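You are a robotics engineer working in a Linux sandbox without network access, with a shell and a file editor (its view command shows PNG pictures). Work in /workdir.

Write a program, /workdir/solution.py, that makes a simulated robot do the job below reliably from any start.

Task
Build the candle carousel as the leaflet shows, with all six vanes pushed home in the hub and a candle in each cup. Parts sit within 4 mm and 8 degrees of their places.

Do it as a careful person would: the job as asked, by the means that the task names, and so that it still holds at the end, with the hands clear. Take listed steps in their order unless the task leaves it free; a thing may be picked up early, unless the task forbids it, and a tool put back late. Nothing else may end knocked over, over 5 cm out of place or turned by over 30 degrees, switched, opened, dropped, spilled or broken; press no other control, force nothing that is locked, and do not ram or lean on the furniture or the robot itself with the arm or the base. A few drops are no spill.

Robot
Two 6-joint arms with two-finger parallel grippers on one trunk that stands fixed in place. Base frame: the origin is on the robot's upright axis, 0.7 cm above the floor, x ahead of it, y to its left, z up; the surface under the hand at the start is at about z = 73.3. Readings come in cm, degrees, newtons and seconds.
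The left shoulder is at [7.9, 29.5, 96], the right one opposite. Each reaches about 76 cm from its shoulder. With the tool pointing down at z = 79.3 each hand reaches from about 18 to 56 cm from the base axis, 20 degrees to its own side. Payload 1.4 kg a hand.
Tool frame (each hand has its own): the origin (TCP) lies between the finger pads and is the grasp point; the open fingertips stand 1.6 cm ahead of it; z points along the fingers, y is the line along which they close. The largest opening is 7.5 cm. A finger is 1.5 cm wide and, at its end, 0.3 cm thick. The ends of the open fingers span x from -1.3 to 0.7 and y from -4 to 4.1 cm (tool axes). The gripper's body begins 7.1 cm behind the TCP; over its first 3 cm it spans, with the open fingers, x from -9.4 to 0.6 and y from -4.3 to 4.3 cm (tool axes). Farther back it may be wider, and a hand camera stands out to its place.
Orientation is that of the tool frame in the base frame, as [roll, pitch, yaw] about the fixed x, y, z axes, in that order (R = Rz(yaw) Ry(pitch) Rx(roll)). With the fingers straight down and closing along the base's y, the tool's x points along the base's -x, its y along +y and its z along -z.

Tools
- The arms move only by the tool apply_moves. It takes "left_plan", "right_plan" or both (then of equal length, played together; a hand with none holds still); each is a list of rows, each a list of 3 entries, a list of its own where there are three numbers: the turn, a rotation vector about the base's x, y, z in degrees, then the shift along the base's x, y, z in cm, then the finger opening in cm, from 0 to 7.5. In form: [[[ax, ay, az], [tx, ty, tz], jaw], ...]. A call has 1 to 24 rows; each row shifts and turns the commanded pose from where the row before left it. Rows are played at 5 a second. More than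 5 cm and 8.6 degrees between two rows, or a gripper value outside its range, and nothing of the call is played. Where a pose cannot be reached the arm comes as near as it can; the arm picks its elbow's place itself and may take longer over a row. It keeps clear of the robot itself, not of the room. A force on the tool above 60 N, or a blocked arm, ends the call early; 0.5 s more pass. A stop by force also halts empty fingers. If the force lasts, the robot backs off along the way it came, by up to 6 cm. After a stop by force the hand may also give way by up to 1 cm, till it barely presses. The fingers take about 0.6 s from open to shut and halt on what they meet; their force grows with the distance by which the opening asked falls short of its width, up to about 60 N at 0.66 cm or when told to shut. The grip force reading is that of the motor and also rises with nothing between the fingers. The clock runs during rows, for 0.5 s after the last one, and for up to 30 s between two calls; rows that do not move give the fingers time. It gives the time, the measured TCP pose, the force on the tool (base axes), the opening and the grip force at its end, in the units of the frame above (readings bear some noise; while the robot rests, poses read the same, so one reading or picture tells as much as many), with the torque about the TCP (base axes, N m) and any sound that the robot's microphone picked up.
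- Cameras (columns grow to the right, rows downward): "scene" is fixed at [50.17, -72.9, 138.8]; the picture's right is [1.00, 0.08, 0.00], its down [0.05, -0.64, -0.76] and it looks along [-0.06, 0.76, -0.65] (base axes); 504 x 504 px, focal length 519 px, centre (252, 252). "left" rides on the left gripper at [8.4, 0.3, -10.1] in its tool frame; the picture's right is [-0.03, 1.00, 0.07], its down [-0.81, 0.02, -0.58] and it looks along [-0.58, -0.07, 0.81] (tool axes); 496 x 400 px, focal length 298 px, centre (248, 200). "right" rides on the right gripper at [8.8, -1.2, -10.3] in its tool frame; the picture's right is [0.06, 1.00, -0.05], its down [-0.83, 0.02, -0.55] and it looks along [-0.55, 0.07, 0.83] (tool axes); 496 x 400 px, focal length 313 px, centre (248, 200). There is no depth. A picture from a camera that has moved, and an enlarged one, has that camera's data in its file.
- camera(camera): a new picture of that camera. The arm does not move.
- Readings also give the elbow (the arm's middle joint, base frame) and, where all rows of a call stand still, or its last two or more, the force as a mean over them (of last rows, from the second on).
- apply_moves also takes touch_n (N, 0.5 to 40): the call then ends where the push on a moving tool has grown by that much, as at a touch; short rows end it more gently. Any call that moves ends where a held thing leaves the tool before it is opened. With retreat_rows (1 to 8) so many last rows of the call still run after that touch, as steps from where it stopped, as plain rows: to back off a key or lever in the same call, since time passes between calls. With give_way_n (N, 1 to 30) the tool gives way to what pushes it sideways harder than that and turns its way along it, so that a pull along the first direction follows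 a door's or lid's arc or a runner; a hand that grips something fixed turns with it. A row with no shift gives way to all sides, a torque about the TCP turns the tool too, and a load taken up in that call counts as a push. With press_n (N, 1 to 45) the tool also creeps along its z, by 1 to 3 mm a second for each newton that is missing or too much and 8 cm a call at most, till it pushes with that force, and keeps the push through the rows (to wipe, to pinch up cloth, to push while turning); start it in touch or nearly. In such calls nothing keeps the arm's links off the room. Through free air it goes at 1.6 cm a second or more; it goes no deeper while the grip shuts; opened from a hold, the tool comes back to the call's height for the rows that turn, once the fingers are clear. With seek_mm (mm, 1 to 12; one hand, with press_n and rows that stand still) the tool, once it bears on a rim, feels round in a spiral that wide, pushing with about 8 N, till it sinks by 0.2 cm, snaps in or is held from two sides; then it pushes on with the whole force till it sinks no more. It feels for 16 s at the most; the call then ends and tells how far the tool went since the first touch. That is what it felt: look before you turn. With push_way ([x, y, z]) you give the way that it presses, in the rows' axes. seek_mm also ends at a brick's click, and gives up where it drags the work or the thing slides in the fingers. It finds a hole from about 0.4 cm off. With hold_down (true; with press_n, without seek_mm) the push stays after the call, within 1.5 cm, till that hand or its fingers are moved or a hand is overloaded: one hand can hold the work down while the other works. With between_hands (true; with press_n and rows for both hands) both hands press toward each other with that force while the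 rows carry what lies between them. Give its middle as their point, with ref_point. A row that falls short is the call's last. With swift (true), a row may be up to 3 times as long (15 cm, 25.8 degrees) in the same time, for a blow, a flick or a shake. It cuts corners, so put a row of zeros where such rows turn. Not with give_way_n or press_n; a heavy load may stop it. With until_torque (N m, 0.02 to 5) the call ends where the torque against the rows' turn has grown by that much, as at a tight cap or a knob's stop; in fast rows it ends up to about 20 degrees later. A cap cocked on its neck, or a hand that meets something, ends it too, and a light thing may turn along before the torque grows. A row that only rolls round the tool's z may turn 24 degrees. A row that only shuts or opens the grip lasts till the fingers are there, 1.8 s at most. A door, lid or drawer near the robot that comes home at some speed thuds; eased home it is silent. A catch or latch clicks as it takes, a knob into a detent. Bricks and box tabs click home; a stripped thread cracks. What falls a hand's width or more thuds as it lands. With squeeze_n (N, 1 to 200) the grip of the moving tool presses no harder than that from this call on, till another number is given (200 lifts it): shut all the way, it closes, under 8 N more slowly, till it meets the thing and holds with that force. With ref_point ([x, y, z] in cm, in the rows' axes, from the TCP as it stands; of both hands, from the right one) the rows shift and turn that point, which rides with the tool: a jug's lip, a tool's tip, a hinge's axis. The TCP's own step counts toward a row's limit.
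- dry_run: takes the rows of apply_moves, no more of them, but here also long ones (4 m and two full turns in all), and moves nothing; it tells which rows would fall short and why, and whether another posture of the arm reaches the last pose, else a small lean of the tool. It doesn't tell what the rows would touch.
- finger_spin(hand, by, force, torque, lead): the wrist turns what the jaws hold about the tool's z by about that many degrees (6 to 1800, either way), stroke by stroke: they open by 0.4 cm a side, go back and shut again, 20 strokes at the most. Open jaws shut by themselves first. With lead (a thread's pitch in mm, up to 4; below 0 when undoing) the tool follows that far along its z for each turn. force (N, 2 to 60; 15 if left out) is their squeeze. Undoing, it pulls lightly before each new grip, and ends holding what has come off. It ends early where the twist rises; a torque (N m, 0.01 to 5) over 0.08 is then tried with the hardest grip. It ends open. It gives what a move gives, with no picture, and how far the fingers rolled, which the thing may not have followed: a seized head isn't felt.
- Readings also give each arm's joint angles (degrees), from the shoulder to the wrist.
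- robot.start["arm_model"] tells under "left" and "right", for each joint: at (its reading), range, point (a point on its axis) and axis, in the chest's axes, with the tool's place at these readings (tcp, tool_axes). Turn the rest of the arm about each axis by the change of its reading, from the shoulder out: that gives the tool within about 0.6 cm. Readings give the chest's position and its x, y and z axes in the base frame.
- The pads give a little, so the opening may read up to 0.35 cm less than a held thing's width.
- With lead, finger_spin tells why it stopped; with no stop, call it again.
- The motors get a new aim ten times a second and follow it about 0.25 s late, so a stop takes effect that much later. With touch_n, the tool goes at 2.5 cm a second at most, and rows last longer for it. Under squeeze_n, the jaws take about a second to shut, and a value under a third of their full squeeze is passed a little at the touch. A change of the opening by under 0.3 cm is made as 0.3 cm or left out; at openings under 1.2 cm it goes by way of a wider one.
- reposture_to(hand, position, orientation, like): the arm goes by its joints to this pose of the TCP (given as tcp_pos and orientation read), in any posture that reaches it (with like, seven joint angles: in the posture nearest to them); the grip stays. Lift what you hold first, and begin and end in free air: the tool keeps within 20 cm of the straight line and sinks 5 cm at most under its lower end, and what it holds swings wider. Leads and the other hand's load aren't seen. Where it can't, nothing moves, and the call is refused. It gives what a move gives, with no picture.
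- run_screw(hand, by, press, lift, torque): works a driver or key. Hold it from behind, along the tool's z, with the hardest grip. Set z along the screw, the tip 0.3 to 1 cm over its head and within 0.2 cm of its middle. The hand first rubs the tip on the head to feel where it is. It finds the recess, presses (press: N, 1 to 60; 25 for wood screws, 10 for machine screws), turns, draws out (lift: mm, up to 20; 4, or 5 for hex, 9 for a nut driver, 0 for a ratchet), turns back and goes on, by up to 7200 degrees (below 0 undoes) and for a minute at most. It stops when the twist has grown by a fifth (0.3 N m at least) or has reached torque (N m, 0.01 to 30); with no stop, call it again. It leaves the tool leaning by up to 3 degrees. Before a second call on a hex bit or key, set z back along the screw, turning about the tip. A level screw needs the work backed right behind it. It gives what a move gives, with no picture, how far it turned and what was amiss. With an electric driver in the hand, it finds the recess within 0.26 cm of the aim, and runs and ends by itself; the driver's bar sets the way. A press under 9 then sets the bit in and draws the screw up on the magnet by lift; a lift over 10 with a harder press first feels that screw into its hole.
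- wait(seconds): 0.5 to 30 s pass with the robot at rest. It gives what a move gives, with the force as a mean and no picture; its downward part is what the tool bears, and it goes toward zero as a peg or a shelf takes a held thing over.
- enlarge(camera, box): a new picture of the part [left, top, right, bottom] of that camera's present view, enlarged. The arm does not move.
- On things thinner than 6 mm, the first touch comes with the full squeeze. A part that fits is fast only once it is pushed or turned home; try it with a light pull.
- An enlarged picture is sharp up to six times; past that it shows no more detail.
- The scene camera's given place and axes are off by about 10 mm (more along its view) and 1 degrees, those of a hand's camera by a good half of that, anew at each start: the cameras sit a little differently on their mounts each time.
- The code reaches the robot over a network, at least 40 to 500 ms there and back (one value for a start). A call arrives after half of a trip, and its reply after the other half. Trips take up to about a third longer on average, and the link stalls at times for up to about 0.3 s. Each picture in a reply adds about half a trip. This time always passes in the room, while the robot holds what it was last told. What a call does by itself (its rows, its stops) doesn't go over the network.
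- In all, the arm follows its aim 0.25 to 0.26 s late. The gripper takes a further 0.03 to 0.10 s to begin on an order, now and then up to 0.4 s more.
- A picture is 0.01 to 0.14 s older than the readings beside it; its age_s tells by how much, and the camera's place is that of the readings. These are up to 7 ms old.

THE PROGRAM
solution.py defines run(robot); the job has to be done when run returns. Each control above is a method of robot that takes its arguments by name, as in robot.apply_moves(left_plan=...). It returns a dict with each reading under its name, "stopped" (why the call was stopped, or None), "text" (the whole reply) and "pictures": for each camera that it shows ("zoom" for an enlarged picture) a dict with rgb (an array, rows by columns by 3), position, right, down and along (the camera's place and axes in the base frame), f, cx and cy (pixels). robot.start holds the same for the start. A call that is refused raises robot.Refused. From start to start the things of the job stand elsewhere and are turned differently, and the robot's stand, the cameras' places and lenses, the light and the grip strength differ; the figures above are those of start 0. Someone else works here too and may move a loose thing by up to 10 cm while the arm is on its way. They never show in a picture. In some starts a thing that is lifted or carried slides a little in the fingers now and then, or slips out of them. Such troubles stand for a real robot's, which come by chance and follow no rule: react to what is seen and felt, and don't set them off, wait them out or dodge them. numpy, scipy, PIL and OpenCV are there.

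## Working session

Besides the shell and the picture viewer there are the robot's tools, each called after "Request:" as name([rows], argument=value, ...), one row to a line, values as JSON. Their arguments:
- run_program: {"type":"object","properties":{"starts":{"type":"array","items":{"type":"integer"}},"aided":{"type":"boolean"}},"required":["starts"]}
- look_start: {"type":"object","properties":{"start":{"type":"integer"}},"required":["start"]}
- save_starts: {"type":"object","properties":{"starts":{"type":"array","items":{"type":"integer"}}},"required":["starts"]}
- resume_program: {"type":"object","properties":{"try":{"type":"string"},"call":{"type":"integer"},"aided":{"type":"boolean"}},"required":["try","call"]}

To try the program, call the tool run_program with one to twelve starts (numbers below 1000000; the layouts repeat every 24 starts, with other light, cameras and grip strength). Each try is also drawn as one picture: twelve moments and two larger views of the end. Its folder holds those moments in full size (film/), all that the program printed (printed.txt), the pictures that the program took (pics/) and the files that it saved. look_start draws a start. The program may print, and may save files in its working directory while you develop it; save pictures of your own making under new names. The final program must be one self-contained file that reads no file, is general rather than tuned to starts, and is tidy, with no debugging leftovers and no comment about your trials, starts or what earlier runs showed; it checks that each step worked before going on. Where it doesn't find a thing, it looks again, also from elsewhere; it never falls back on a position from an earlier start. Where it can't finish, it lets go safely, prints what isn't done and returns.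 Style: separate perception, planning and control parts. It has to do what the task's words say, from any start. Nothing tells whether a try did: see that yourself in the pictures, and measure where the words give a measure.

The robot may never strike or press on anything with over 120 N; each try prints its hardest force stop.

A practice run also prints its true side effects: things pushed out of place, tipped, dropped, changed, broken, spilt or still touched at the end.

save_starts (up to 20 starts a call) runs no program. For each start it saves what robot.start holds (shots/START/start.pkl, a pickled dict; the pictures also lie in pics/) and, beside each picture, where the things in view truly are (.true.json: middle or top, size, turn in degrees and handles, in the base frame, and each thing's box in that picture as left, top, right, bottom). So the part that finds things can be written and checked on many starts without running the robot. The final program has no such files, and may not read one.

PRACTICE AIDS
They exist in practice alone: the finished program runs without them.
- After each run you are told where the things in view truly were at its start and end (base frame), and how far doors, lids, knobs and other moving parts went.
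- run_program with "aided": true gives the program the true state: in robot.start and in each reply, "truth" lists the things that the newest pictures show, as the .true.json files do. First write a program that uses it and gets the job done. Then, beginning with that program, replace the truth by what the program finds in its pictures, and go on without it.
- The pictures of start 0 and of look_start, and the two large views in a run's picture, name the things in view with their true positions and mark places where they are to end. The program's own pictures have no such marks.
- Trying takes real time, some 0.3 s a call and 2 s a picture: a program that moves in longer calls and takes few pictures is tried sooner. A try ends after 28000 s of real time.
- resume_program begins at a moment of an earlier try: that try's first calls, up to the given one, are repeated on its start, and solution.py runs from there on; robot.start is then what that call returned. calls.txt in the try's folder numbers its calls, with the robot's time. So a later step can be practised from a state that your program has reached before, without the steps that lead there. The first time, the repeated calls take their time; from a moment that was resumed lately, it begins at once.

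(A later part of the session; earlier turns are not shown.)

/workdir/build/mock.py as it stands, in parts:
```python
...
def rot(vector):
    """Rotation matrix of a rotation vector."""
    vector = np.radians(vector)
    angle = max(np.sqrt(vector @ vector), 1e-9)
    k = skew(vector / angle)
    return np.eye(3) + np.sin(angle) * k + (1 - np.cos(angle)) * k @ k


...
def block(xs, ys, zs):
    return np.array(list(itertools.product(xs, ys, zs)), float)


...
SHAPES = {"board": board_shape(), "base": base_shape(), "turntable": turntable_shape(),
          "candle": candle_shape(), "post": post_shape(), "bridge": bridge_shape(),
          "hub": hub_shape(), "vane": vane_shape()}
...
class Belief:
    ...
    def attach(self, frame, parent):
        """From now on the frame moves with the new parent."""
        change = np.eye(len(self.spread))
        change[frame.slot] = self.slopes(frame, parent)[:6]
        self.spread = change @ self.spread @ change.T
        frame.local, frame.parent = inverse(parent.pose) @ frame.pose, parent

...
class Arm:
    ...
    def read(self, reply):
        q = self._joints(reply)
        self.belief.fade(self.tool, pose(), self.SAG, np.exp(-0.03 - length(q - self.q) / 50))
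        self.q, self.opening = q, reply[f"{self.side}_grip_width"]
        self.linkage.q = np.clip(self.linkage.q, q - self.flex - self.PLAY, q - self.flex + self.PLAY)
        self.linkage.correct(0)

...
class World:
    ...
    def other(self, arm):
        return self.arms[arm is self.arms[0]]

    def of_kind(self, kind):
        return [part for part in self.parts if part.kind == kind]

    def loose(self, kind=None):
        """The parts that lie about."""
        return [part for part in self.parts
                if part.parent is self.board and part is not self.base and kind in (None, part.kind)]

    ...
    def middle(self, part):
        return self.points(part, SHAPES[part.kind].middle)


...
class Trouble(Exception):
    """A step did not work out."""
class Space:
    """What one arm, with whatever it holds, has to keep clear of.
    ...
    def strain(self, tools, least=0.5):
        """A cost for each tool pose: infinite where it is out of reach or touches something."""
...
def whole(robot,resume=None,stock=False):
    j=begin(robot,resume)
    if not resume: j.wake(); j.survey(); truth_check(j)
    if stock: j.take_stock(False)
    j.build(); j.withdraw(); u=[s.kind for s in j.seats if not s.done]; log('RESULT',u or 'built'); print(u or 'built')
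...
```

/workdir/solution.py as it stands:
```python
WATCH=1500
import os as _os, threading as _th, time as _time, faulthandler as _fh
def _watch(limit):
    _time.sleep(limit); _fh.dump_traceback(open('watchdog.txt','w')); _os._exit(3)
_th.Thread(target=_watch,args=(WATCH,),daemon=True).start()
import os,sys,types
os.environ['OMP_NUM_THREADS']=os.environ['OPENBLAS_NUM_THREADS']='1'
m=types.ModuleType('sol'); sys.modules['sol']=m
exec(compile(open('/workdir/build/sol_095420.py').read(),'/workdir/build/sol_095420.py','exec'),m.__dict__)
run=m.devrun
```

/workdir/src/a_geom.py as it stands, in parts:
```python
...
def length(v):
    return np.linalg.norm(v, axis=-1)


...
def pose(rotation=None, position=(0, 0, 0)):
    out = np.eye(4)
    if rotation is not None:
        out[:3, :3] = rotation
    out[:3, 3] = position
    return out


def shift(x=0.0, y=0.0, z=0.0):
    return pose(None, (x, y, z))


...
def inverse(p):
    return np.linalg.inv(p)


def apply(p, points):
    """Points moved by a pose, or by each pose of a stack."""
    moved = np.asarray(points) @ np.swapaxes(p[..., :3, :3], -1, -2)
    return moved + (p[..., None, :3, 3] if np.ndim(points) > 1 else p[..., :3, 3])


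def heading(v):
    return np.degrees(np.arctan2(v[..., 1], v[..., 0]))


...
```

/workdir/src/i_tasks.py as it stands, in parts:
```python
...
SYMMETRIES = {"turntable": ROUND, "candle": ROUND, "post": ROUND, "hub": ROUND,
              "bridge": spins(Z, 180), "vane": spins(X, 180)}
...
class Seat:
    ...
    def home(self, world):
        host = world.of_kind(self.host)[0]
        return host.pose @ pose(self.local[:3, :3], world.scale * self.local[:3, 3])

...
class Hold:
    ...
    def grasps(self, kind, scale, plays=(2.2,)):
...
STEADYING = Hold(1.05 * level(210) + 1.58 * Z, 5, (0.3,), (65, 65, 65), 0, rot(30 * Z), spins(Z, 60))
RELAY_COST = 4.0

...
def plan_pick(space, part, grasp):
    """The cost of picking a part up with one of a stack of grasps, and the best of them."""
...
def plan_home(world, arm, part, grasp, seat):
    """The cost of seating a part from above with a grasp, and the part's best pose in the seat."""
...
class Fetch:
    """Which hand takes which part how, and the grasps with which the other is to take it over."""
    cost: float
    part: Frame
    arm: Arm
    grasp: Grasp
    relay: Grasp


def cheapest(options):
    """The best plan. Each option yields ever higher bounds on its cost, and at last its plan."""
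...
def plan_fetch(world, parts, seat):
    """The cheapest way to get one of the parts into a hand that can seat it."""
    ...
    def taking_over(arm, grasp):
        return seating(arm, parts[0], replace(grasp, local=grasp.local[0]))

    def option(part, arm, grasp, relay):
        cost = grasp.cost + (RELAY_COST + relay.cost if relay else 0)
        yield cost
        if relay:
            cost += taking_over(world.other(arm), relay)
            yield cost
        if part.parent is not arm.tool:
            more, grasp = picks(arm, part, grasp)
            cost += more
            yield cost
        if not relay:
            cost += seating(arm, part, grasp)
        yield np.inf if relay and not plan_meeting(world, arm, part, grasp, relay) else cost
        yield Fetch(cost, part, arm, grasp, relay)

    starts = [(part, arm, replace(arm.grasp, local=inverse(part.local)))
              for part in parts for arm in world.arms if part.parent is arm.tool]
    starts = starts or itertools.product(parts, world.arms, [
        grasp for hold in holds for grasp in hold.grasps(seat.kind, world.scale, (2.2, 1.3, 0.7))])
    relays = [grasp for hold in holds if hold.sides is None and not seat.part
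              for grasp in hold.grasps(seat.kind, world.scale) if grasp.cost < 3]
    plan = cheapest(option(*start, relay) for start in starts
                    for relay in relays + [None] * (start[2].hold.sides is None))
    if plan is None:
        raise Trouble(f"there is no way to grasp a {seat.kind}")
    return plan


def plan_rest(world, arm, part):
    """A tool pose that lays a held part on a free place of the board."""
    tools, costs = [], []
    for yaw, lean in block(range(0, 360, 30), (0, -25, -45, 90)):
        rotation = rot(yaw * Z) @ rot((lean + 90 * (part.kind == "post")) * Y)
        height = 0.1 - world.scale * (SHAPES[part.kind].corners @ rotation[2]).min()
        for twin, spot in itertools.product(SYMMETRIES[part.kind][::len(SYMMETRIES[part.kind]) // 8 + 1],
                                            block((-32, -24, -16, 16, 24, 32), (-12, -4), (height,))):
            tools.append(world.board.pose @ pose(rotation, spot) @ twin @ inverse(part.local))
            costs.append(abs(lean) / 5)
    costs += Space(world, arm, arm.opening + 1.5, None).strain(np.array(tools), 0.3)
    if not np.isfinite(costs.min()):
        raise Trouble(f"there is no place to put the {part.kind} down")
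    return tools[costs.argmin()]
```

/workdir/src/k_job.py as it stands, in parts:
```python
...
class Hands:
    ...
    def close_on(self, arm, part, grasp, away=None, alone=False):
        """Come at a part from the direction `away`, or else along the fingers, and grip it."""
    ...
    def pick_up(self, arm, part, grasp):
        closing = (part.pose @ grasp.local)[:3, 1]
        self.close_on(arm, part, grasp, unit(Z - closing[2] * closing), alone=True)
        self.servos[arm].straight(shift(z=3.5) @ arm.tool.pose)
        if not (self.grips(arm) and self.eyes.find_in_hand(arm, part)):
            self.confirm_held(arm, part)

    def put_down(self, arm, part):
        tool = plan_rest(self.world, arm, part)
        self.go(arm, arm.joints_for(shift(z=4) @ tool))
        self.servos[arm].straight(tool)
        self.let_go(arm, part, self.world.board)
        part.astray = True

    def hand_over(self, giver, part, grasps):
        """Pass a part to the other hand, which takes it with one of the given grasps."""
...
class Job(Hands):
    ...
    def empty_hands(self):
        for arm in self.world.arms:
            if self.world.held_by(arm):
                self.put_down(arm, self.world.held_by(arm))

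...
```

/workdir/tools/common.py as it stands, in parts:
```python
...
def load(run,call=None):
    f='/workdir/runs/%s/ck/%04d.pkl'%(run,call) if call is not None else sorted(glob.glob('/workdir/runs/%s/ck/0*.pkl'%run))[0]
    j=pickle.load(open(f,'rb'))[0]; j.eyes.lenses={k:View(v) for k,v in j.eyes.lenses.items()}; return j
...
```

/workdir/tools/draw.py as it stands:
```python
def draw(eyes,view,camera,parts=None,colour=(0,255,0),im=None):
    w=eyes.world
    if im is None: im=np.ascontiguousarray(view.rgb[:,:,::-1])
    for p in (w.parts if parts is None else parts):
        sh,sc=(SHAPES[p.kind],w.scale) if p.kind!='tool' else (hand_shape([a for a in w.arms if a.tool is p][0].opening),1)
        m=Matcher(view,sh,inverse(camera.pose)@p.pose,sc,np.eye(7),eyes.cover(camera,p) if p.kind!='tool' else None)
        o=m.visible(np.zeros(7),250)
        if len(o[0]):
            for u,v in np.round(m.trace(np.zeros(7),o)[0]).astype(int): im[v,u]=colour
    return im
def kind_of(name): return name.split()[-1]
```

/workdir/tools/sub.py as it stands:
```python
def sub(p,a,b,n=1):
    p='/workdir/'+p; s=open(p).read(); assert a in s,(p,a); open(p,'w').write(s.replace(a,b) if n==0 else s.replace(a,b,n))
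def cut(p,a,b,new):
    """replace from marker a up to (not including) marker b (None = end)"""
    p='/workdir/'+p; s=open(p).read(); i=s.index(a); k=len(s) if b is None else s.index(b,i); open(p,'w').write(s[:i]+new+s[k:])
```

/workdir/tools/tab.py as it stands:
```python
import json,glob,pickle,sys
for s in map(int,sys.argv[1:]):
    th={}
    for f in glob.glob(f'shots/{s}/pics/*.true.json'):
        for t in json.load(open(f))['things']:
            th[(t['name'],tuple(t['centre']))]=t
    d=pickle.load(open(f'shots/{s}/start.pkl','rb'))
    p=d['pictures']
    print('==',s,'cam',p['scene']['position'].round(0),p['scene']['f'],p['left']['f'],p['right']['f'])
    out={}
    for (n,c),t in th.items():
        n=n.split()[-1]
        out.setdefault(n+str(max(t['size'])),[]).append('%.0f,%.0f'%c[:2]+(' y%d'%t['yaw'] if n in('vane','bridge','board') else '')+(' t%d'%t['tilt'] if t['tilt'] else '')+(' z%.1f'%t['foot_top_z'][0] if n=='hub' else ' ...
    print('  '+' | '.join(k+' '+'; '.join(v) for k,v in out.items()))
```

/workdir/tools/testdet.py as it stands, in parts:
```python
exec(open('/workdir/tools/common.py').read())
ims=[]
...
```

```bash
cd /workdir && sed -n 301,570p src/k_job.py; cat tools/dev.py; cat tools/mk.sh tools/mocks.sh
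```

```text
        world.base.correct(np.r_[moved @ world.board.pose[:3, :3], 0, 0, 0])
        self.let_go(holder, hub, turntable)
        self.nudged(1.5)

    def report(self, what, part, seat):
        pass


# ----------------------------------------------------------------------------------------
# The job.
# ----------------------------------------------------------------------------------------

class Job(Hands):
    """Builds the carousel seat by seat, and takes stock anew when a step goes wrong."""

    def __init__(self, robot):
        super().__init__(robot)
        self.seats = leaflet()
        self.vane_force = 8

    def wake(self):
        """Raise and park the arms, and find how the cameras sit on the hands."""
        for arm, servo in self.servos.items():
            raised, views = np.r_[arm.q[0], parked(arm)[1:]], []
            for q, opening in zip(np.linspace(raised, parked(arm), 3), (2, 4.5, 7.5)):
                servo.jaw = opening
                servo.glide([q])
                views.append((self.eyes.snap(arm.camera), arm.opening))
            self.eyes.locate_camera(arm, views)

    def survey(self):
        """Find all parts, and calibrate each arm by views of them from several sides."""
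        world = self.world
        self.eyes.review(world.overview)
        for arm, pan in itertools.product(world.arms, (-30, -5, -55)):
            if not world.base:
                self.servos[arm].glide([np.r_[pan * arm.outward, parked(arm)[1:]]])
                self.eyes.review(arm.camera)
                self.servos[arm].glide([parked(arm)])
        if not world.base:
            raise Trouble("the base is not to be seen")
        for arm in world.arms:
            for where in ((0, 50, 48), (30, 60, 38), (-30, 60, 38), (0, 65, 28)):
                if self.aim_camera(arm, world.middle(world.base), *where):
                    self.eyes.review(arm.camera, seek=False)
            self.aim_camera(arm, world.middle(world.base), -35 * arm.outward, 30, 42)
        self.search(world.middle(world.base))

    def search(self, near):
        """Look for missing parts, beginning at a point and going on all over the work area."""
        world = self.world
        spots = block((29, 52), (-42, -18, 6, 28, 48), (world.board.pose[2, 3],))
        spots = [np.r_[near[:2], spots[0, 2]], *spots[np.argsort(length(spots - near))]]
        for count, spot in enumerate(spots):
            if count % 4 == 0 and self.eyes.missing():
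                self.eyes.review(world.overview)
            if not self.eyes.missing():
                return
            arm = world.arms[int(spot[1] < world.base.pose[1, 3])]
            self.park(world.other(arm))
            if self.aim_camera(arm, spot, 0, 65, 36):
                self.eyes.review(arm.camera)

    def fetch(self, seat):
        """Get a part for the seat into a hand that can seat it, and return that hand's arm."""
        world = self.world
        held = [part for part in map(world.held_by, world.arms) if part]
        try:
            plan = plan_fetch(world, [part for part in held if part.kind == seat.kind] if held
                              else [seat.part] if seat.part else world.loose(seat.kind), seat)
        except Trouble:
            self.empty_hands()
            raise
        if plan.part is seat.part:
            self.close_on(plan.arm, plan.part, plan.grasp, alone=True)
        elif not held:
            self.pick_up(plan.arm, plan.part, plan.grasp)
        if not plan.relay:
            return plan.arm
        self.hand_over(plan.arm, plan.part, plan.relay)
        return world.other(plan.arm)

    def fit_from_above(self, seat):
        world = self.world
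        arm = self.fetch(seat)
        part = world.held_by(arm)
        if not seat.part:
            self.eyes.find_base(world.overview)
            cost, home = plan_home(world, arm, part, replace(arm.grasp, local=inverse(part.local)), seat)
            if not np.isfinite(cost):
                raise Trouble(f"the {part.kind} can't be seated as it is held")
            self.start_in(arm, part, seat, home)
        self.press_home(arm, seat, (2, 5, 9, 14, 20, 28))
        self.let_go(arm, part, world.of_kind(seat.host)[0])
        self.nudged(0.5)
        self.verify(arm, seat)

    def fit_vane(self, seat):
        world = self.world
        if seat.part:
            arm, seats = world.arms[0], [seat]
            blade = next(HOLDS["vane"][0].grasps("vane", world.scale))
            grasp = replace(blade, local=blade.local[0])
        else:
            arm, seats = self.fetch(seat), [each for each in self.seats if not each.part]
            grasp = replace(arm.grasp, local=inverse(world.held_by(arm).local))
        holder = world.other(arm)
        self.eyes.find_base(world.overview)
        station = plan_station(world, arm, grasp)[1]
        if not station:
            raise Trouble("the hands can't meet at the hub")
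        self.go(arm, arm.joints_for(station.standby))
        seat = self.turn_hub(holder, station, seats)
        if seat.part:
            turned = length(rotvec(inverse(station.standby) @ seat.part.pose @ blade.local))
            self.close_on(arm, seat.part, replace(blade, local=blade.local[turned.argmin()]))
        else:
            self.start_in(arm, world.held_by(arm), seat, world.held_by(arm).pose)
        forces = range(max(self.vane_force - 6, 8), 51, 6)
        self.vane_force = self.press_home(arm, seat, forces, holder.tool.pose)
        self.let_go(arm, seat.part, world.of_kind("hub")[0])
        self.leave_hub(holder)
        self.verify(arm, seat)

    def verify(self, arm, seat):
        self.observe(arm, seat.part, self.world.of_kind(seat.host))
        self.report(f"released {seat.errors(self.world, seat.part)}", seat.part, seat.nearest(self.world, seat.part.pose))
        seat.done = seat.holds(self.world, seat.part)
        if not seat.done:
            raise Trouble(f"the {seat.kind} is not home")

    def empty_hands(self):
        for arm in self.world.arms:
            if self.world.held_by(arm):
                self.put_down(arm, self.world.held_by(arm))

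    def next_seat(self):
        """The first seat still to be done; of one kind, those with a started part come first."""
        waiting = [seat for seat in self.seats if not seat.done]
        return min(waiting, key=lambda seat: (seat.kind != waiting[0].kind, not seat.part), default=None)

    def trace(self, arm, part):
        """See where a part is that has left a hand, be it in a seat."""
        world = self.world
        seats = [seat for seat in self.seats if seat.kind == part.kind and seat.part in (None, part)
                 and length(seat.errors(world, part)[:2]) < 7]
        self.belief.attach(part, world.board)
        places = [part.pose] + [seat.nearest(world, part.pose) for seat in seats]
        part.astray = not self.eyes.regain(self.eyes.snap(arm.camera), arm.camera, part, places)
        for seat in seats:
            seat.part = part if not part.astray and seat.engages(world, part) else None
            if seat.part:
                self.belief.attach(part, world.of_kind(seat.host)[0])
                seat.done = seat.holds(world, part)

    def free_hands(self):
        """Let go of all but a part that is being carried and is surely still held."""
        world = self.world
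        for arm in sorted(world.arms, key=lambda arm: arm.grasp is not None and arm.grasp.hold is STEADYING):
            part = world.held_by(arm)
            if not part:
                if self.servos[arm].jaw == 0 or Space(world, arm, arm.opening, None).clearance(
                        arm.q[None])[0, 0] < 1.5:
                    self.back_off(arm)
            elif arm.grasp.hold is STEADYING:
                self.leave_hub(arm)
            elif any(part is seat.part for seat in self.seats) or not self.grips(arm):
                self.let_go(arm, part, world.board)
                self.trace(arm, part)
            else:
                part.astray = not self.eyes.find_in_hand(arm, part)
        for arm in world.arms:
            if world.held_by(arm) and world.held_by(arm).astray:
                self.put_down(arm, world.held_by(arm))
        for seat in self.seats:
            if seat.part and not seat.done:
                self.trace(min(world.arms, key=lambda arm: length(gap(arm.tool.pose, seat.part.pose)[:3])),
                           seat.part)

    def take_stock(self, thorough):
        """Find again what has moved or got lost."""
        world = self.world
        self.free_hands()
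        near = world.middle(world.base)
        for part in world.loose():
            if part.astray:
                near = world.middle(part)
                world.forget(part)
        hub_astray = any(part.astray for part in world.of_kind("hub"))
        if not self.eyes.find_base(world.overview) or thorough or hub_astray:
            self.inspect()
        for part in world.parts:
            part.astray = False
        self.search(near)

    def inspect(self):
        """Look the carousel over from both sides, and note which parts aren't home after all."""
        world, seats, sightings = self.world, [seat for seat in self.seats if seat.done], []
        self.nudged()
        for seat in seats:
            self.belief.loosen(seat.part, (0.1, 0.1, 0.15, 1, 1, 1))
        for arm in world.arms:
            if not world.held_by(arm) and self.aim_camera(arm, world.points(world.base, 10 * Z),
                                                          -25 * arm.outward, 35, 40):
                self.eyes.find_base(arm.camera)
                view = self.eyes.snap(arm.camera, world.points(world.base, block((-9, 9), (-9, 9), (0, 21))))
                self.eyes.find_turns(view, arm.camera)
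                sightings.append([self.eyes.match(view, arm.camera, seat.part) for seat in seats])
        for seat, seen in zip(seats, zip(*sightings)):
            self.report(f"inspected {seen} {seat.errors(world, seat.part)}", seat.part, seat.part.pose)
            seat.done = seat.holds(world, seat.part)
        for seat, seen in zip(seats, zip(*sightings)):
            if seen.count(False) == 2 and seat.part in world.parts:
                world.forget(seat.part)
            if seat.part not in world.parts:
                seat.part, seat.done = None, False

    def step(self):
        """Do the next thing that is to be done; False if all is done and has been checked."""
        seat = self.next_seat()
        if seat is None:
            self.inspect()
            return self.next_seat() is not None
        (self.fit_vane if seat.kind == "vane" else self.fit_from_above)(seat)
        self.world.tried.clear()
        return True

    def build(self):
        setbacks = 0
        for _ in range(4 * len(self.seats)):
            try:
                if setbacks:
                    self.take_stock(thorough=setbacks % 3 == 0)
                if not self.step():
                    return
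                setbacks = 0
            except Trouble as trouble:
                setbacks += 1
                print(f"Setback: {trouble}.")
                if setbacks > 7:
                    return

    def withdraw(self):
        """Let go of everything and take the hands well clear."""
        for action in (self.free_hands, self.empty_hands,
                       *(partial(self.park, arm) for arm in self.world.arms * 2)):
            with suppress(Trouble):
                action()


def run(robot):
    job = Job(robot)
    try:
        job.wake()
        job.survey()
    except Trouble as trouble:
        print(f"Setback: {trouble}.")
    if job.world.base:
        job.build()
        job.withdraw()
    undone = [seat.kind for seat in job.seats if not seat.done]
    print("Not in place: " + ", ".join(undone) + "." if undone else "The carousel is built.")


# dev harness: exec'd after the sources inside module 'sol'
import pickle, time, os, sys, traceback
np.set_printoptions(precision=2,suppress=True,linewidth=220)
exec(open('/workdir/tools/draw.py').read())
LOG=open('log.txt','w',buffering=1); T0=time.time(); os.makedirs('o',exist_ok=True); os.makedirs('ck',exist_ok=True)
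class G: credits=[]; dump=0.62; fit=None; n=0; truth=None; last=None; view=None; job=None; wait=0; saved=0; width={}; mock=None
def log(*a): print('%d %ds'%(G.n,time.time()-T0),*a,file=LOG)
class Proxy:
    def __init__(s,r): s.__dict__['r']=r
    def __reduce__(s): return (getproxy,())
    def __getattr__(s,k):
        v=getattr(s.r,k)
        if k in('start','Refused'): return v
        def f(**kw):
            t=time.time(); r=v(**kw); G.n+=1; G.wait+=time.time()-t
            if r.get('truth'):
                G.truth=[t for t in G.truth or [] if not any(u['name']==t['name'] and length(np.subtract(u['centre'],t['centre']))<1 for u in r['truth'])]+r['truth']
            if k=='apply_moves':
                G.last=r
                extra=[l for l in r['text'].split('\n') if l and not l.startswith(('time','left_','right_','chest','left joints','right joints'))]
                if extra or r['stopped']: log('  TEXT',r['stopped'],extra)
            return r
        return f
def getproxy(): return G.proxy
def hook(cls,name):
    def deco(f):
        old=getattr(cls,name) if isinstance(cls,type) else cls[name]
        new=lambda *a,**k: f(old,*a,**k)
        setattr(cls,name,new) if isinstance(cls,type) else cls.__setitem__(name,new)
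    return deco
def flush():
    if G.view: cv2.imwrite('o/%04d_%s.jpg'%tuple(G.view[:2]),G.view[3],[1,88]); G.view=None
@hook(Matcher,'best')
def _(old,s,*a,**k):
    G.fit=old(s,*a,**k); G.prior=s.relative; G.credits=G.credits[-9:]+[round(float(G.fit.credit),2) if G.fit else 0]; return G.fit
@hook(Eyes,'match')
def _(old,s,view,cam,part,*a,**k):
    pk=None if G.mock else pickle.dumps((s.world,cam,part)); G.fit=None
    r=old(s,view,cam,part,*a,**k); f=G.fit
    if f and f.support>=25 and (f.merit<G.dump and (part.kind=='tool' or f.relative[2,3]<30)): pickle.dump((pk,dict(png=cv2.imencode('.png',view.rgb)[1],f=view.f,cx=view.centre[0]+.5,cy=view.centre[1]+.5)),open('ck/m%04d_%s.pkl'%(G.n,part.kind),'wb'))
    if not G.view or G.view[2] is not view: flush(); G.view=[G.n,cam.kind,view,np.ascontiguousarray(view.rgb[:,:,::-1])]
    draw(s,view,cam,[part],(0,255,0) if r else (255,0,255),G.view[3])
    if f: log('    see',cam.kind,part.kind,r,'q%.2f n%d s%.0f'%(f.quality,f.support,f.surprise),gap(G.prior,f.relative))
    return r
@hook(Eyes,'discover')
def _(old,s,view,cam,*a,**k):
    pickle.dump((s.world,dict(rgb=view.rgb,f=view.f,cx=view.centre[0]+.5,cy=view.centre[1]+.5),cam,a,k),open('ck/disc%04d.pkl'%G.n,'wb'))
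    r=old(s,view,cam,*a,**k); log('discover',cam.kind,len(s.world.parts),'missing',[k for k in LOOKS for _ in range(LOOKS[k].count-len(s.world.of_kind(k)))]); return r
@hook(Eyes,'locate_camera')
def _(old,s,arm,views):
    m=arm.camera.local; r=old(s,arm,views); log('mount',arm.side,gap(m,arm.camera.local),'q%.2f'%G.fit.quality); return r
@hook(Servo,'steer')
def _(old,s,goal,point,w,*a,**k):
    e=lambda: gap(s.arm.tool.pose@shift(*point),goal@shift(*point)); e0=e(); n=G.n; r=old(s,goal,point,w,*a,**k)
    log('   steer',G.n-n,r,'%.1f->%.1f'%(length(w@e0),length(w@e())),e()); return r
@hook(Servo,'glide')
def _(old,s,qs,*a,**k):
    r=old(s,qs,*a,**k); log('   glide',s.arm.side,len(qs),s.arm.tool.pose[:3,3],'q',s.arm.q.round(),'err',qs[-1]-s.arm.q); return r
@hook(Servo,'grip')
def _(old,s,o,**k):
    r=old(s,o,**k); log('   grip',round(o,2),s.arm.opening,G.last[s.arm.side+'_grasp_force']); return r
@hook(Hands,'close_on')
def _(old,s,arm,part,g,*a,**k):
    G.width[arm]=g.width; T=part.pose@g.local; log(' TAKE',arm.side,part.kind,s.world.middle(part),'cost %.1f'%g.cost,'tilt %.0f'%angle_between(T[:3,2],-Z),'yaw %.0f'%(heading(T[:3,1])-90),np.array(g.hold.spot),g.pinch); return old(s,arm,part,g,*a,**k)
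@hook(globals(),'plan_fetch')
def _(old,*a):
    t=time.time(); r=old(*a); log(' PLAN %.1f'%r.cost,r.arm.side,'relay',r.relay and r.relay.hold.spot,'%.1fs'%(time.time()-t)); return r
@hook(Eyes,'regain')
def _(old,s,view,cam,part,*a,**k):
    f=G.fit; p=part.pose; r=old(s,view,cam,part,*a,**k); log('    regain',cam.kind,part.kind,r,'from %.2f'%f.merit if f else '',gap(p,part.pose) if r else ''); G.fit=G.fit if r else f; return r
@hook(Eyes,'vet')
def _(old,s,cam,part):
    G.fit=None; r=old(s,cam,part); log('    vet',cam.kind,part.kind,part in s.world.parts,'lying'*bool(abs(part.pose[2,2])<.5),G.credits[-2:]); return r
@hook(World,'forget')
def _(old,s,part):
    log('  FORGET',part.kind,s.middle(part)); return old(s,part)
@hook(Job,'step')
def _(old,s):
    seat=s.next_seat(); checkpoint(s,'before '+(seat.kind if seat else 'end'))
    try: return old(s)
    except Trouble as t: log('TROUBLE',t,[f.name for f in traceback.extract_tb(t.__traceback__) if f.name!='_']); raise
@hook(Job,'take_stock')
def _(old,s,thorough):
    checkpoint(s,'stock')
    try: return old(s,thorough)
    except Trouble as t: log('TROUBLE',t,[f.name for f in traceback.extract_tb(t.__traceback__) if f.name!='_']); raise
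def whole(robot,resume=None,stock=False):
    j=begin(robot,resume)
    if not resume: j.wake(); j.survey(); truth_check(j)
    if stock: j.take_stock(False)
    j.build(); j.withdraw(); u=[s.kind for s in j.seats if not s.done]; log('RESULT',u or 'built'); print(u or 'built')
def report(s,what,part,h):
    log('  *',part.kind,what,gap(h,part.pose),'base',s.world.base.local[:2,3],'F',G.last['left_ft_force'],G.last['right_ft_force'])
Hands.report=report
Frame.astray=False; Arm.flex=np.zeros(6); Arm.grasp=None; Job.vane_force=8
def checkpoint(job,tag,extra=None):
    if G.mock: return log('CHECKPOINT',tag)
    for e in job.eyes.lenses.values(): e.__dict__.pop('halved',None)
    lenses=job.eyes.lenses; job.eyes.lenses={k:dict(rgb=v.rgb,f=v.f,cx=v.centre[0]+.5,cy=v.centre[1]+.5) for k,v in lenses.items()}
    pickle.dump((job,extra),open('ck/%04d.pkl'%G.n,'wb')); job.eyes.lenses=lenses; log('CHECKPOINT',tag,'scale %.4f'%job.world.scale)
def truth_check(job):
    out=[]
    for p in job.world.parts:
        c=[np.array(x['centre'])-job.world.middle(p) for x in G.truth or [] if kind_of(x['name'])==p.kind]
        if c: out.append('%s%s'%(p.kind[:2],min(c,key=length).round(1)))
    log('truth-est',' '.join(out))
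def begin(robot,resume=None):
    G.proxy=Proxy(robot)
    if resume:
        G.job,extra=pickle.load(open('/workdir/runs/%s/ck/%04d.pkl'%resume,'rb')); G.n=resume[1]
        G.job.eyes.lenses={k:View(v) for k,v in G.job.eyes.lenses.items()}; G.extra=extra
        for a in G.job.world.arms: a.outward=np.sign(a.kinematics.shoulder[1])
        G.job.world.__dict__.setdefault('tried',[])
        G.last={'left_ft_force':0,'right_ft_force':0}
    else: G.job=Job(G.proxy)
    return G.job
def devrun(robot):
    try: experiment(robot)
    except Exception: log(traceback.format_exc()); print(traceback.format_exc()[-300:])
    flush(); log('END cpu %.0f wait %.0f'%(time.process_time(),G.wait))
#!/bin/bash
# usage: mk.sh watchdog_seconds experiment.py  -> dev solution.py
cd /workdir; mkdir -p build; f=build/sol_$(date +%H%M%S).py
cat src/*.py tools/dev.py $2 > $f; python -m py_compile $f || exit 1
(echo "WATCH=$1"; cat tools/watchdog.py; cat <<F
import os,sys,types
os.environ['OMP_NUM_THREADS']=os.environ['OPENBLAS_NUM_THREADS']='1'
m=types.ModuleType('sol'); sys.modules['sol']=m
exec(compile(open('/workdir/$f').read(),'/workdir/$f','exec'),m.__dict__)
run=m.devrun
F
) > solution.py
cp $f build/last.py
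#!/bin/bash
# usage: mocks.sh run/ [run/call ...]  : whole job on the kinematic mock from checkpoints
cd /workdir; cat src/*.py tools/dev.py exp/m1.py > build/mock.py
export OMP_NUM_THREADS=1 OPENBLAS_NUM_THREADS=1
printf '%s\n' "$@" | xargs -P2 -I{} bash -c 'CK={} timeout 280 python tools/mock.py /workdir/build/mock.py 2>&1 | sort | uniq -c | tr -s " \n" " " | cut -c1-400 | sed "s#^#{}#"; echo' | grep .
```

```bash
cd /workdir && cat exp/m1.py; ls exp; cat tools/watchdog.py; cat > exp/whole.py <<'E'
def experiment(robot):
    whole(robot)
E
tools/mk.sh 5400 exp/whole.py; timeout 250 python tools/pre.py 2>&1 | tail -20
```

```text
def experiment(robot):
    r,n=os.environ['CK'].split('/'); n=int(n) if n else int(sorted(os.listdir('/workdir/runs/%s/ck'%r))[0][:4]); whole(robot,(r,n))
m1.py
survey.py
import os as _os, threading as _th, time as _time, faulthandler as _fh
def _watch(limit):
    _time.sleep(limit); _fh.dump_traceback(open('watchdog.txt','w')); _os._exit(3)
_th.Thread(target=_watch,args=(WATCH,),daemon=True).start()
missing [] [True, True, True] True
mount diff [ 0.01  0.   -0.02 -0.    0.    0.  ]
```

```bash
cd /workdir && timeout 560 tools/mocks.sh 027_start6/ 027_start7/ 027_start1/ 027_start2/; cat tools/mock.py; df -h /workdir | tail -1; free -g | head -2
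```

```text
027_start7/ 1 built 1 rows 5246 pics 347 
027_start1/ 1 built 1 rows 5321 pics 356 
027_start2/ 1 built 1 rows 5375 pics 342 
# offline smoke test: perfect kinematic robot, perception always "sees" the estimate. usage: mock.py build/sol.py
import sys,types,os,numpy as np
d='/tmp/mock/'+os.environ.get('CK','x/').split('/')[0]; os.makedirs(d,exist_ok=True); os.chdir(d)
m=types.ModuleType('sol'); sys.modules['sol']=m; f=sys.argv[1]
exec(compile(open(f).read(),f,'exec'),m.__dict__)
class Mock:
    class Refused(Exception): pass
    rows=0; pics=0; T={}
    def dry_run(s,**k): return {'text':'every row is in reach'}
    def camera(s,**k): return {'truth':[{'name':'x'}]}
    def apply_moves(s,**k):
        j=m.G.job; r={'text':'','stopped':None}; Mock.rows+=len(k.get('left_plan') or k['right_plan'])+4
        for a in j.world.arms:
            q,o=a.q,a.opening; sv=j.servos[a]
            if a.side+'_plan' in k:
                T=s.T.get(a.side,a.kinematics.forward(a.q+sv.slack))
                c=a.kinematics.solve(sv.sent)-sv.slack-a.flex/m.FLEX; q=c; o=k[a.side+'_plan'][-1][2]
                if o==0: o=m.G.width.get(a,1)
            r[a.side+'_joint angles']=np.insert(q*a.SIGNS[a.side]+(0,0,0,0,90,0),2,0); r[a.side+'_grip_width']=o; r[a.side+'_ft_force']=[0,0,0]; r[a.side+'_grasp_force']=0
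        return r
def snap(*a,**k): Mock.pics+=1; return 1
m.Eyes.snap=snap; m.Eyes.match=lambda *a,**k: True; m.Eyes.discover=lambda *a,**k: []; m.Eyes.panorama=snap; m.Eyes.find_turns=lambda *a: None; m.Eyes.regain=lambda *a,**k: True
m.G.mock=Mock; m.devrun(Mock()); print('rows',Mock.rows,'pics',Mock.pics)
/dev/vda        252G  2.5G   79G   4% /
               total        used        free      shared  buff/cache   available
Mem:               3           0           3           0           0           3
```

```bash
cd /workdir && grep -E "TROUBLE|PLAN|TAKE|CHECK|RESULT" /tmp/mock/027_start6/log.txt | cut -c1-200 | head -40; grep -E "TROUBLE|inspected|RESULT" /tmp/mock/027_start7/log.txt | cut -c1-160 | head -40
```

```text
53 0s CHECKPOINT before turntable
53 0s  PLAN 0.1 left relay None 0.2s
53 0s  TAKE left turntable [50.9  17.21 83.14] cost 0.0 tilt 25 yaw -17 [ 0  0 15] [-0.33  0.    0.56]
68 1s CHECKPOINT before candle
68 50s TROUBLE there is no way to grasp a candle ['step', 'fit_from_above', 'fetch', '<lambda>', 'plan_fetch']
68 50s CHECKPOINT stock
68 50s CHECKPOINT before candle
68 97s TROUBLE there is no way to grasp a candle ['step', 'fit_from_above', 'fetch', '<lambda>', 'plan_fetch']
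68 97s CHECKPOINT stock
68 97s CHECKPOINT before candle
68 146s TROUBLE there is no way to grasp a candle ['step', 'fit_from_above', 'fetch', '<lambda>', 'plan_fetch']
68 146s CHECKPOINT stock
70 147s CHECKPOINT before candle
70 193s TROUBLE there is no way to grasp a candle ['step', 'fit_from_above', 'fetch', '<lambda>', 'plan_fetch']
70 193s CHECKPOINT stock
70 193s CHECKPOINT before candle
70 239s TROUBLE there is no way to grasp a candle ['step', 'fit_from_above', 'fetch', '<lambda>', 'plan_fetch']
70 239s CHECKPOINT stock
70 239s CHECKPOINT before candle
426 47s   * turntable inspected (True, True) [-0.05  0.12  0.06] [ 0.  0.  0.  0. -0.  0.] base [-0.9  -0.44] F [0, 0, 0] [0, 0, 0]
426 47s   * candle inspected (True, True) [-0.07  0.13  0.06] [ 0.  0.  0. -0. -0.  0.] base [-0.9  -0.44] F [0, 0, 0] [0, 0, 0]
426 47s   * candle inspected (True, True) [-0.06  0.13  0.06] [ 0.  0.  0. -0. -0.  0.] base [-0.9  -0.44] F [0, 0, 0] [0, 0, 0]
426 47s   * candle inspected (True, True) [-0.05  0.11  0.06] [0. 0. 0. 0. 0. 0.] base [-0.9  -0.44] F [0, 0, 0] [0, 0, 0]
426 47s   * candle inspected (True, True) [0.01 0.1  0.02] [ 0.  0.  0. -0.  0.  0.] base [-0.9  -0.44] F [0, 0, 0] [0, 0, 0]
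426 47s   * post inspected (True, True) [-0.06  0.12  0.06] [ 0.  0.  0.  0.  0. -0.] base [-0.9  -0.44] F [0, 0, 0] [0, 0, 0]
426 47s   * post inspected (True, True) [-0.05  0.12  0.06] [ 0.  0.  0. -0. -0. -0.] base [-0.9  -0.44] F [0, 0, 0] [0, 0, 0]
426 47s   * bridge inspected (True, True) [-0.05  0.12  0.16] [ 0.  0.  0. -0. -0. -0.] base [-0.9  -0.44] F [0, 0, 0] [0, 0, 0]
426 47s   * hub inspected (True, True) [-0.47  0.01  0.14] [ 0.  0.  0. -0. -0.  0.] base [-0.9  -0.44] F [0, 0, 0] [0, 0, 0]
426 47s   * vane inspected (True, True) [0.12 0.07 0.16] [ 0.  0.  0. -0.  0.  0.] base [-0.9  -0.44] F [0, 0, 0] [0, 0, 0]
426 47s   * vane inspected (True, True) [0.11 0.08 0.16] [ 0.  0.  0. -0. -0.  0.] base [-0.9  -0.44] F [0, 0, 0] [0, 0, 0]
426 47s   * vane inspected (True, True) [0.11 0.08 0.16] [ 0.  0.  0. -0. -0. -0.] base [-0.9  -0.44] F [0, 0, 0] [0, 0, 0]
426 47s   * vane inspected (True, True) [0.11 0.07 0.16] [ 0.  0.  0. -0.  0.  0.] base [-0.9  -0.44] F [0, 0, 0] [0, 0, 0]
426 47s   * vane inspected (True, True) [0.11 0.07 0.16] [ 0.  0.  0.  0. -0. -0.] base [-0.9  -0.44] F [0, 0, 0] [0, 0, 0]
426 47s   * vane inspected (True, True) [0.11 0.07 0.16] [ 0.  0.  0. -0. -0. -0.] base [-0.9  -0.44] F [0, 0, 0] [0, 0, 0]
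436 48s   * turntable inspected (True, True) [-0.05  0.12  0.06] [ 0.  0.  0.  0. -0.  0.] base [-0.9  -0.44] F [0, 0, 0] [0, 0, 0]
436 48s   * candle inspected (True, True) [-0.07  0.13  0.06] [ 0.  0.  0. -0. -0.  0.] base [-0.9  -0.44] F [0, 0, 0] [0, 0, 0]
436 48s   * candle inspected (True, True) [-0.06  0.13  0.06] [ 0.  0.  0. -0. -0.  0.] base [-0.9  -0.44] F [0, 0, 0] [0, 0, 0]
436 48s   * candle inspected (True, True) [-0.05  0.11  0.06] [0. 0. 0. 0. 0. 0.] base [-0.9  -0.44] F [0, 0, 0] [0, 0, 0]
436 48s   * candle inspected (True, True) [0.01 0.1  0.02] [ 0.  0.  0. -0.  0.  0.] base [-0.9  -0.44] F [0, 0, 0] [0, 0, 0]
436 48s   * post inspected (True, True) [-0.06  0.12  0.06] [ 0.  0.  0.  0.  0. -0.] base [-0.9  -0.44] F [0, 0, 0] [0, 0, 0]
436 48s   * post inspected (True, True) [-0.05  0.12  0.06] [ 0.  0.  0. -0. -0. -0.] base [-0.9  -0.44] F [0, 0, 0] [0, 0, 0]
436 48s   * bridge inspected (True, True) [-0.05  0.12  0.16] [ 0.  0.  0. -0. -0. -0.] base [-0.9  -0.44] F [0, 0, 0] [0, 0, 0]
436 48s   * hub inspected (True, True) [0.05 0.02 0.06] [ 0.  0.  0. -0. -0.  0.] base [-0.9  -0.44] F [0, 0, 0] [0, 0, 0]
436 48s   * vane inspected (True, True) [0.12 0.07 0.16] [ 0.  0.  0. -0. -0.  0.] base [-0.9  -0.44] F [0, 0, 0] [0, 0, 0]
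436 48s   * vane inspected (True, True) [0.11 0.08 0.16] [ 0.  0.  0. -0.  0.  0.] base [-0.9  -0.44] F [0, 0, 0] [0, 0, 0]
436 48s   * vane inspected (True, True) [0.11 0.08 0.16] [ 0.  0.  0.  0.  0. -0.] base [-0.9  -0.44] F [0, 0, 0] [0, 0, 0]
436 48s   * vane inspected (True, True) [0.11 0.07 0.16] [ 0.  0.  0. -0. -0. -0.] base [-0.9  -0.44] F [0, 0, 0] [0, 0, 0]
436 48s   * vane inspected (True, True) [0.11 0.07 0.16] [ 0.  0.  0. -0.  0.  0.] base [-0.9  -0.44] F [0, 0, 0] [0, 0, 0]
436 48s   * vane inspected (True, True) [0.11 0.07 0.16] [0. 0. 0. 0. 0. 0.] base [-0.9  -0.44] F [0, 0, 0] [0, 0, 0]
439 48s RESULT built
```

View /workdir/shots/6/pics/000_scene.png

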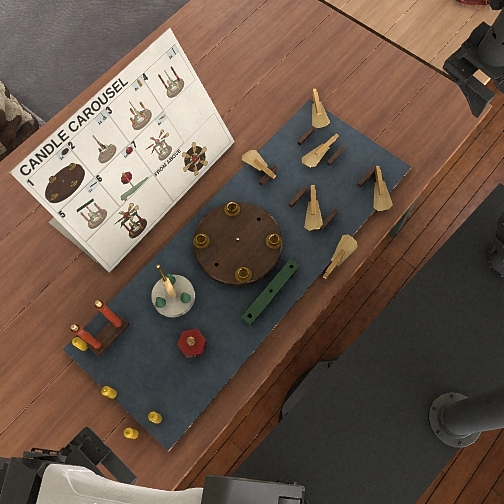

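```bash
cd /workdir && cat tools/common.py; cat > /tmp/t6.py <<'E'
exec(open('/workdir/tools/common.py').read())
j=load('027_start6'); w=j.world
t=w.of_kind('turntable')[0]; w.belief.attach(t,w.base); t.local=shift(z=TURNTABLE_REST*w.scale)
print('base',w.base.pose[:3,3],heading(w.base.pose[:3,0]),[w.middle(c) for c in w.of_kind('candle')])
c=w.of_kind('candle')[0]
for seat in j.seats[1:5]:
  print('seat',seat.home(w)[:3,3])
  for arm in w.arms:
    out=[]
    for g in HOLDS['candle'][0].grasps('candle',w.scale):
        if g.pinch[2]>1: continue
        g1=replace(g,local=g.local[0]); out.append(plan_home(w,arm,c,g1,seat)[0])
    print(arm.side,np.array(out).round(1))
for c in w.of_kind('candle'):
  arm=w.arms[0]; out=[]
  for g in HOLDS['candle'][0].grasps('candle',w.scale):
        if g.pinch[2]>1: continue
        out.append(plan_pick(Space(w,arm,g.opening,None),c,g)[0])
  print('pick',np.array(out).round(1))
E
timeout 250 python /tmp/t6.py; python tools/tab.py $(seq 0 23) 2>/dev/null | grep -i "base" | head -30
```

```text
import glob,sys,pickle,json,time
for _f in sorted(glob.glob('/workdir/src/*.py')): exec(compile(open(_f).read(),_f,'exec'))
sys.path.insert(0,'/workdir/tools'); from mont import mont
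np.set_printoptions(precision=2,suppress=True,linewidth=200)
exec(open('/workdir/tools/draw.py').read())

import types
_m=types.ModuleType('sol'); _m.__dict__.update(globals()); _m.getproxy=lambda: None; sys.modules['sol']=_m
def load(run,call=None):
    f='/workdir/runs/%s/ck/%04d.pkl'%(run,call) if call is not None else sorted(glob.glob('/workdir/runs/%s/ck/0*.pkl'%run))[0]
    j=pickle.load(open(f,'rb'))[0]; j.eyes.lenses={k:View(v) for k,v in j.eyes.lenses.items()}; return j
def loadm(f):
    pk,v=pickle.load(open(f,'rb')); w,cam,part=pickle.loads(pk); v['rgb']=cv2.imdecode(v['png'],1); e=Eyes.__new__(Eyes); e.world=w
    return e,View(v),cam,part
def loadd(f):
    w,v,cam,a,k=pickle.load(open(f,'rb')); e=Eyes.__new__(Eyes); e.world=w
    return e,View(v),cam
base [49.71 -0.39 73.91] -85.94483731297844 [array([36.38, 40.89, 75.37]), array([35.13, 35.77, 76.38]), array([44.84, 38.87, 76.44]), array([56.07, 36.92, 76.52])]
seat [55.96 -4.91 75.84]
left [inf inf inf inf inf inf inf inf inf inf inf inf inf inf inf inf inf inf inf inf inf inf 4.5 4.7 inf inf inf]
right [inf inf inf 3.  1.5 1.8 2.4 3.7 inf inf inf inf inf inf inf inf 2.3 1.  1.2 1.2 1.2 1.2 1.1 0.8 2.4 inf inf]
seat [55.26  4.97 75.84]
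left [inf 5.8 2.6 2.1 2.  2.  2.1 2.3 2.6 3.  3.5 inf inf inf inf inf 0.8 1.  1.2 1.2 1.1 1.1 1.  0.8 0.6 inf inf]
right [inf inf 7.1 inf inf inf inf inf inf inf inf inf inf inf inf inf inf inf inf inf inf 2.8 3.2 4.5 2.6 inf inf]
seat [44.17 -5.74 75.87]
left [3.4 1.6 1.4 1.3 1.1 0.9 0.8 0.8 0.8 1.5 1.9 2.5 3.2 4.3 2.2 0.6 0.8 1.  1.1 1.1 1.  1.  1.  0.8 0.6 4.6 inf]
right [inf 4.3 1.2 1.  0.8 0.7 0.6 0.6 0.6 0.5 0.6 0.5 0.5 0.5 0.6 0.8 0.8 1.  1.1 1.1 1.1 1.  1.  0.8 0.8 inf inf]
seat [43.47  4.13 75.87]
left [3.2 1.3 1.1 1.  0.8 0.7 0.6 0.6 0.6 0.5 0.5 0.5 0.5 0.6 0.7 0.9 0.8 1.  1.1 1.1 1.  1.1 1.  0.8 0.6 3.8 inf]
right [inf 2.2 1.4 1.3 1.2 0.9 0.8 0.8 1.  2.5 inf inf 5.  2.8 0.5 0.5 0.8 1.  1.1 1.1 1.1 1.1 1.  0.8 0.6 inf inf]
pick [inf inf 2.4 0.5 0.4 0.4 0.2 0.2 0.1 0.1 0.1 0.1 0.1 0.1 0.1 0.1 0.1 0.2 0.3 0.4 0.6 0.7 0.9 3.3 inf inf inf]
pick [inf 2.8 2.1 0.9 0.6 0.3 0.2 0.2 0.1 0.1 0.1 0.1 0.1 0.1 0.1 0.1 0.1 0.2 0.4 0.6 0.8 0.9 1.  1.9 7.6 inf inf]
pick [inf 2.5 0.9 0.7 0.6 0.6 0.5 0.4 0.3 0.2 0.1 0.1 0.1 0.1 0.1 0.1 0.1 0.1 0.1 0.1 0.1 0.1 0.2 0.4 6.5 inf inf]
pick [inf inf inf inf inf inf inf inf inf inf inf inf inf inf inf inf inf inf inf inf inf inf inf inf inf inf inf]
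  turntable19.3 44,26 | post16.6 49,45; 49,39 | bridge17.1 25,-2 y-90 | hub6.0 35,29 z74.0 | vane11.6 33,-11 y-81 t14; 38,-11 y93; 47,-10 y-91; 25,-24 y179 t22; 40,-23 y65 t10; 49,-21 y56 t31 | candle5.5 35,41; 25,46; 31,47; 43,35 | base19.9 42,9
  turntable18.5 48,31 | post16.0 57,42; 57,37 | bridge16.4 33,16 y82 | hub5.7 37,32 z74.3 | vane11.1 34,-7 y-93 t1; 28,5 y-92 t12; 55,-7 y-4 t22; 31,-24 y-67 t14; 41,-23 y-96; 50,-24 y-96 | candle5.3 51,37; 33,38; 32,51 | board80.3 44,9 y-96 | base19.1 47,8
```

```bash
cd /workdir && cat > /tmp/e1.py <<'E'
exec(open('/workdir/tools/sub.py').read())
T='src/i_tasks.py'
sub(T,'RELAY_COST = 4.0','RELAY_COST, STAGING_COST = 4.0, 7.0')
sub(T,'''    """Which hand takes which part how, and the grasps with which the other is to take it over."""
    cost: float
    part: Frame
    arm: Arm
    grasp: Grasp
    relay: Grasp
''','''    """Which hand takes which part how, and the grasps with which the other is to take it over.
    A staged part is only put down where the other hand reaches it."""
    cost: float
    part: Frame
    arm: Arm
    grasp: Grasp
    relay: Grasp = None
    staged: bool = False
''')
sub(T,'''        yield Fetch(cost, part, arm, grasp, relay)

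''','''        yield Fetch(cost, part, arm, grasp, relay)

    def staging(part, arm, grasp):
        cost = grasp.cost + STAGING_COST
        yield cost
        cost += min(taking_over(world.other(arm), relay) for relay in relays)
        yield cost
        more, grasp = picks(arm, part, grasp)
        yield cost + more
        yield Fetch(cost + more, part, arm, grasp, staged=True)

''')
sub(T,'''    plan = cheapest(option(*start, relay) for start in starts
                    for relay in relays + [None] * (start[2].hold.sides is None))
''','''    options = [option(part, arm, grasp, relay) for part, arm, grasp in starts
               for relay in relays + [None] * (grasp.hold.sides is None)]
    options += [staging(part, arm, grasp) for part, arm, grasp in starts
                if part in world.loose() and part.kind != "vane"
                and remoteness(world.other(arm), world.middle(part)) > 3]
    plan = cheapest(options)
''')
sub(T,'''    starts = starts or itertools.product(parts, world.arms, [
        grasp for hold in holds for grasp in hold.grasps(seat.kind, world.scale, (2.2, 1.3, 0.7))])
''','''    starts = starts or list(itertools.product(parts, world.arms, [
        grasp for hold in holds for grasp in hold.grasps(seat.kind, world.scale, (2.2, 1.3, 0.7))]))
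''')
s=open(T).read(); i=s.index('def plan_rest')
s=s[:i]+'''def remoteness(arm, points):
    """By how much points on the board lie beyond an arm's easy reach."""
    return np.maximum(length((points - arm.kinematics.shoulder)[..., :2]) - 52, 0)


def plan_rest(world, arm, part):
    """A tool pose that sets a held part on a free place of the board, best where both arms reach."""
    space, shape = Space(world, arm, arm.opening + 1.5, None), SHAPES[part.kind]
    spots = apply(world.board.pose, block(range(-32, 33, 3), (-14, -10, -6, -2), (0.1,)))
    unfit = (np.maximum(shape.radius + 3 - space.tree.query(spots)[0], 0)
             + sum(remoteness(each, spots) for each in world.arms) / 2)
    twins = SYMMETRIES[part.kind][::len(SYMMETRIES[part.kind]) // 8 + 1]
    tools, costs = [], []
    for yaw, lean in block(range(0, 360, 30), (0, -25, -45, 90)):
        rotation = rot(yaw * Z) @ rot((lean + 90 * (part.kind == "post")) * Y)
        foot = world.scale * np.r_[(rotation @ shape.middle)[:2], (shape.corners @ rotation[2]).min()]
        for twin, n in itertools.product(twins, np.argsort(unfit)[:10]):
            tools.append(pose(rotation, spots[n] - foot) @ twin @ inverse(part.local))
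            costs.append(abs(lean) / 5 + unfit[n])
    costs += space.strain(np.array(tools), 0.3)
    if not np.isfinite(costs.min()):
        raise Trouble(f"there is no place to put the {part.kind} down")
    return tools[costs.argmin()]


'''
open(T,'w').write(s)
J='src/k_job.py'
sub(J,'''        """Get a part for the seat into a hand that can seat it, and return that hand's arm."""
        world = self.world
        held = [part for part in map(world.held_by, world.arms) if part]
        try:
            plan = plan_fetch(world, [part for part in held if part.kind == seat.kind] if held
                              else [seat.part] if seat.part else world.loose(seat.kind), seat)
        except Trouble:
            self.empty_hands()
            raise
        if plan.part is seat.part:
            self.close_on(plan.arm, plan.part, plan.grasp, alone=True)
        elif not held:
            self.pick_up(plan.arm, plan.part, plan.grasp)
        if not plan.relay:
            return plan.arm
        self.hand_over(plan.arm, plan.part, plan.relay)
        return world.other(plan.arm)
''','''        """Get a part for the seat into a hand that can seat it, and return that hand's arm."""
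        world = self.world
        for _ in range(2):
            held = [part for part in map(world.held_by, world.arms) if part]
            try:
                plan = plan_fetch(world, [part for part in held if part.kind == seat.kind] if held
                                  else [seat.part] if seat.part else world.loose(seat.kind), seat)
            except Trouble:
                self.empty_hands()
                raise
            if plan.part is seat.part:
                self.close_on(plan.arm, plan.part, plan.grasp, alone=True)
            elif not held:
                self.pick_up(plan.arm, plan.part, plan.grasp)
            if plan.relay:
                self.hand_over(plan.arm, plan.part, plan.relay)
                return world.other(plan.arm)
            if not plan.staged:
                return plan.arm
            self.put_down(plan.arm, plan.part)
        raise Trouble(f"no hand can take a {seat.kind} to its seat")
''')
E
python /tmp/e1.py; timeout 560 tools/mocks.sh 027_start6/ 027_start8/;  grep -E "TROUBLE|PLAN|TAKE|RESULT" /tmp/mock/027_start6/log.txt | cut -c1-200 | head -14
```

```text
027_start6/ 1 1 ~~~~~^^^^^^^^^^^^^^^^^^^^^^^^^^^^^^^^^^^^^^ 1 for yaw, lean in block(range(0, 360, 30), (0, -25, -45, 90)): 1 tool = plan_rest(self.world, arm, part) 1 File "/workdir/build/mock.py", line 1712, in plan_rest 1 TypeError: block() missing 1 required positional argument: 'zs' 1 own 1 rows 257 pics 21 
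027_start8/ 1 built 1 rows 5174 pics 332 
53 0s  PLAN 0.1 left relay None 0.2s
53 0s  TAKE left turntable [50.9  17.21 83.14] cost 0.0 tilt 25 yaw -17 [ 0  0 15] [-0.33  0.    0.56]
68 8s  PLAN 7.1 left relay None 7.0s
68 8s  TAKE left candle [35.13 35.77 76.38] cost 0.0 tilt 20 yaw 0 [0.  0.  3.3] [-0.33  0.    0.56]
    j.build(); j.withdraw(); u=[s.kind for s in j.seats if not s.done]; log('RESULT',u or 'built'); print(u or 'built')
```

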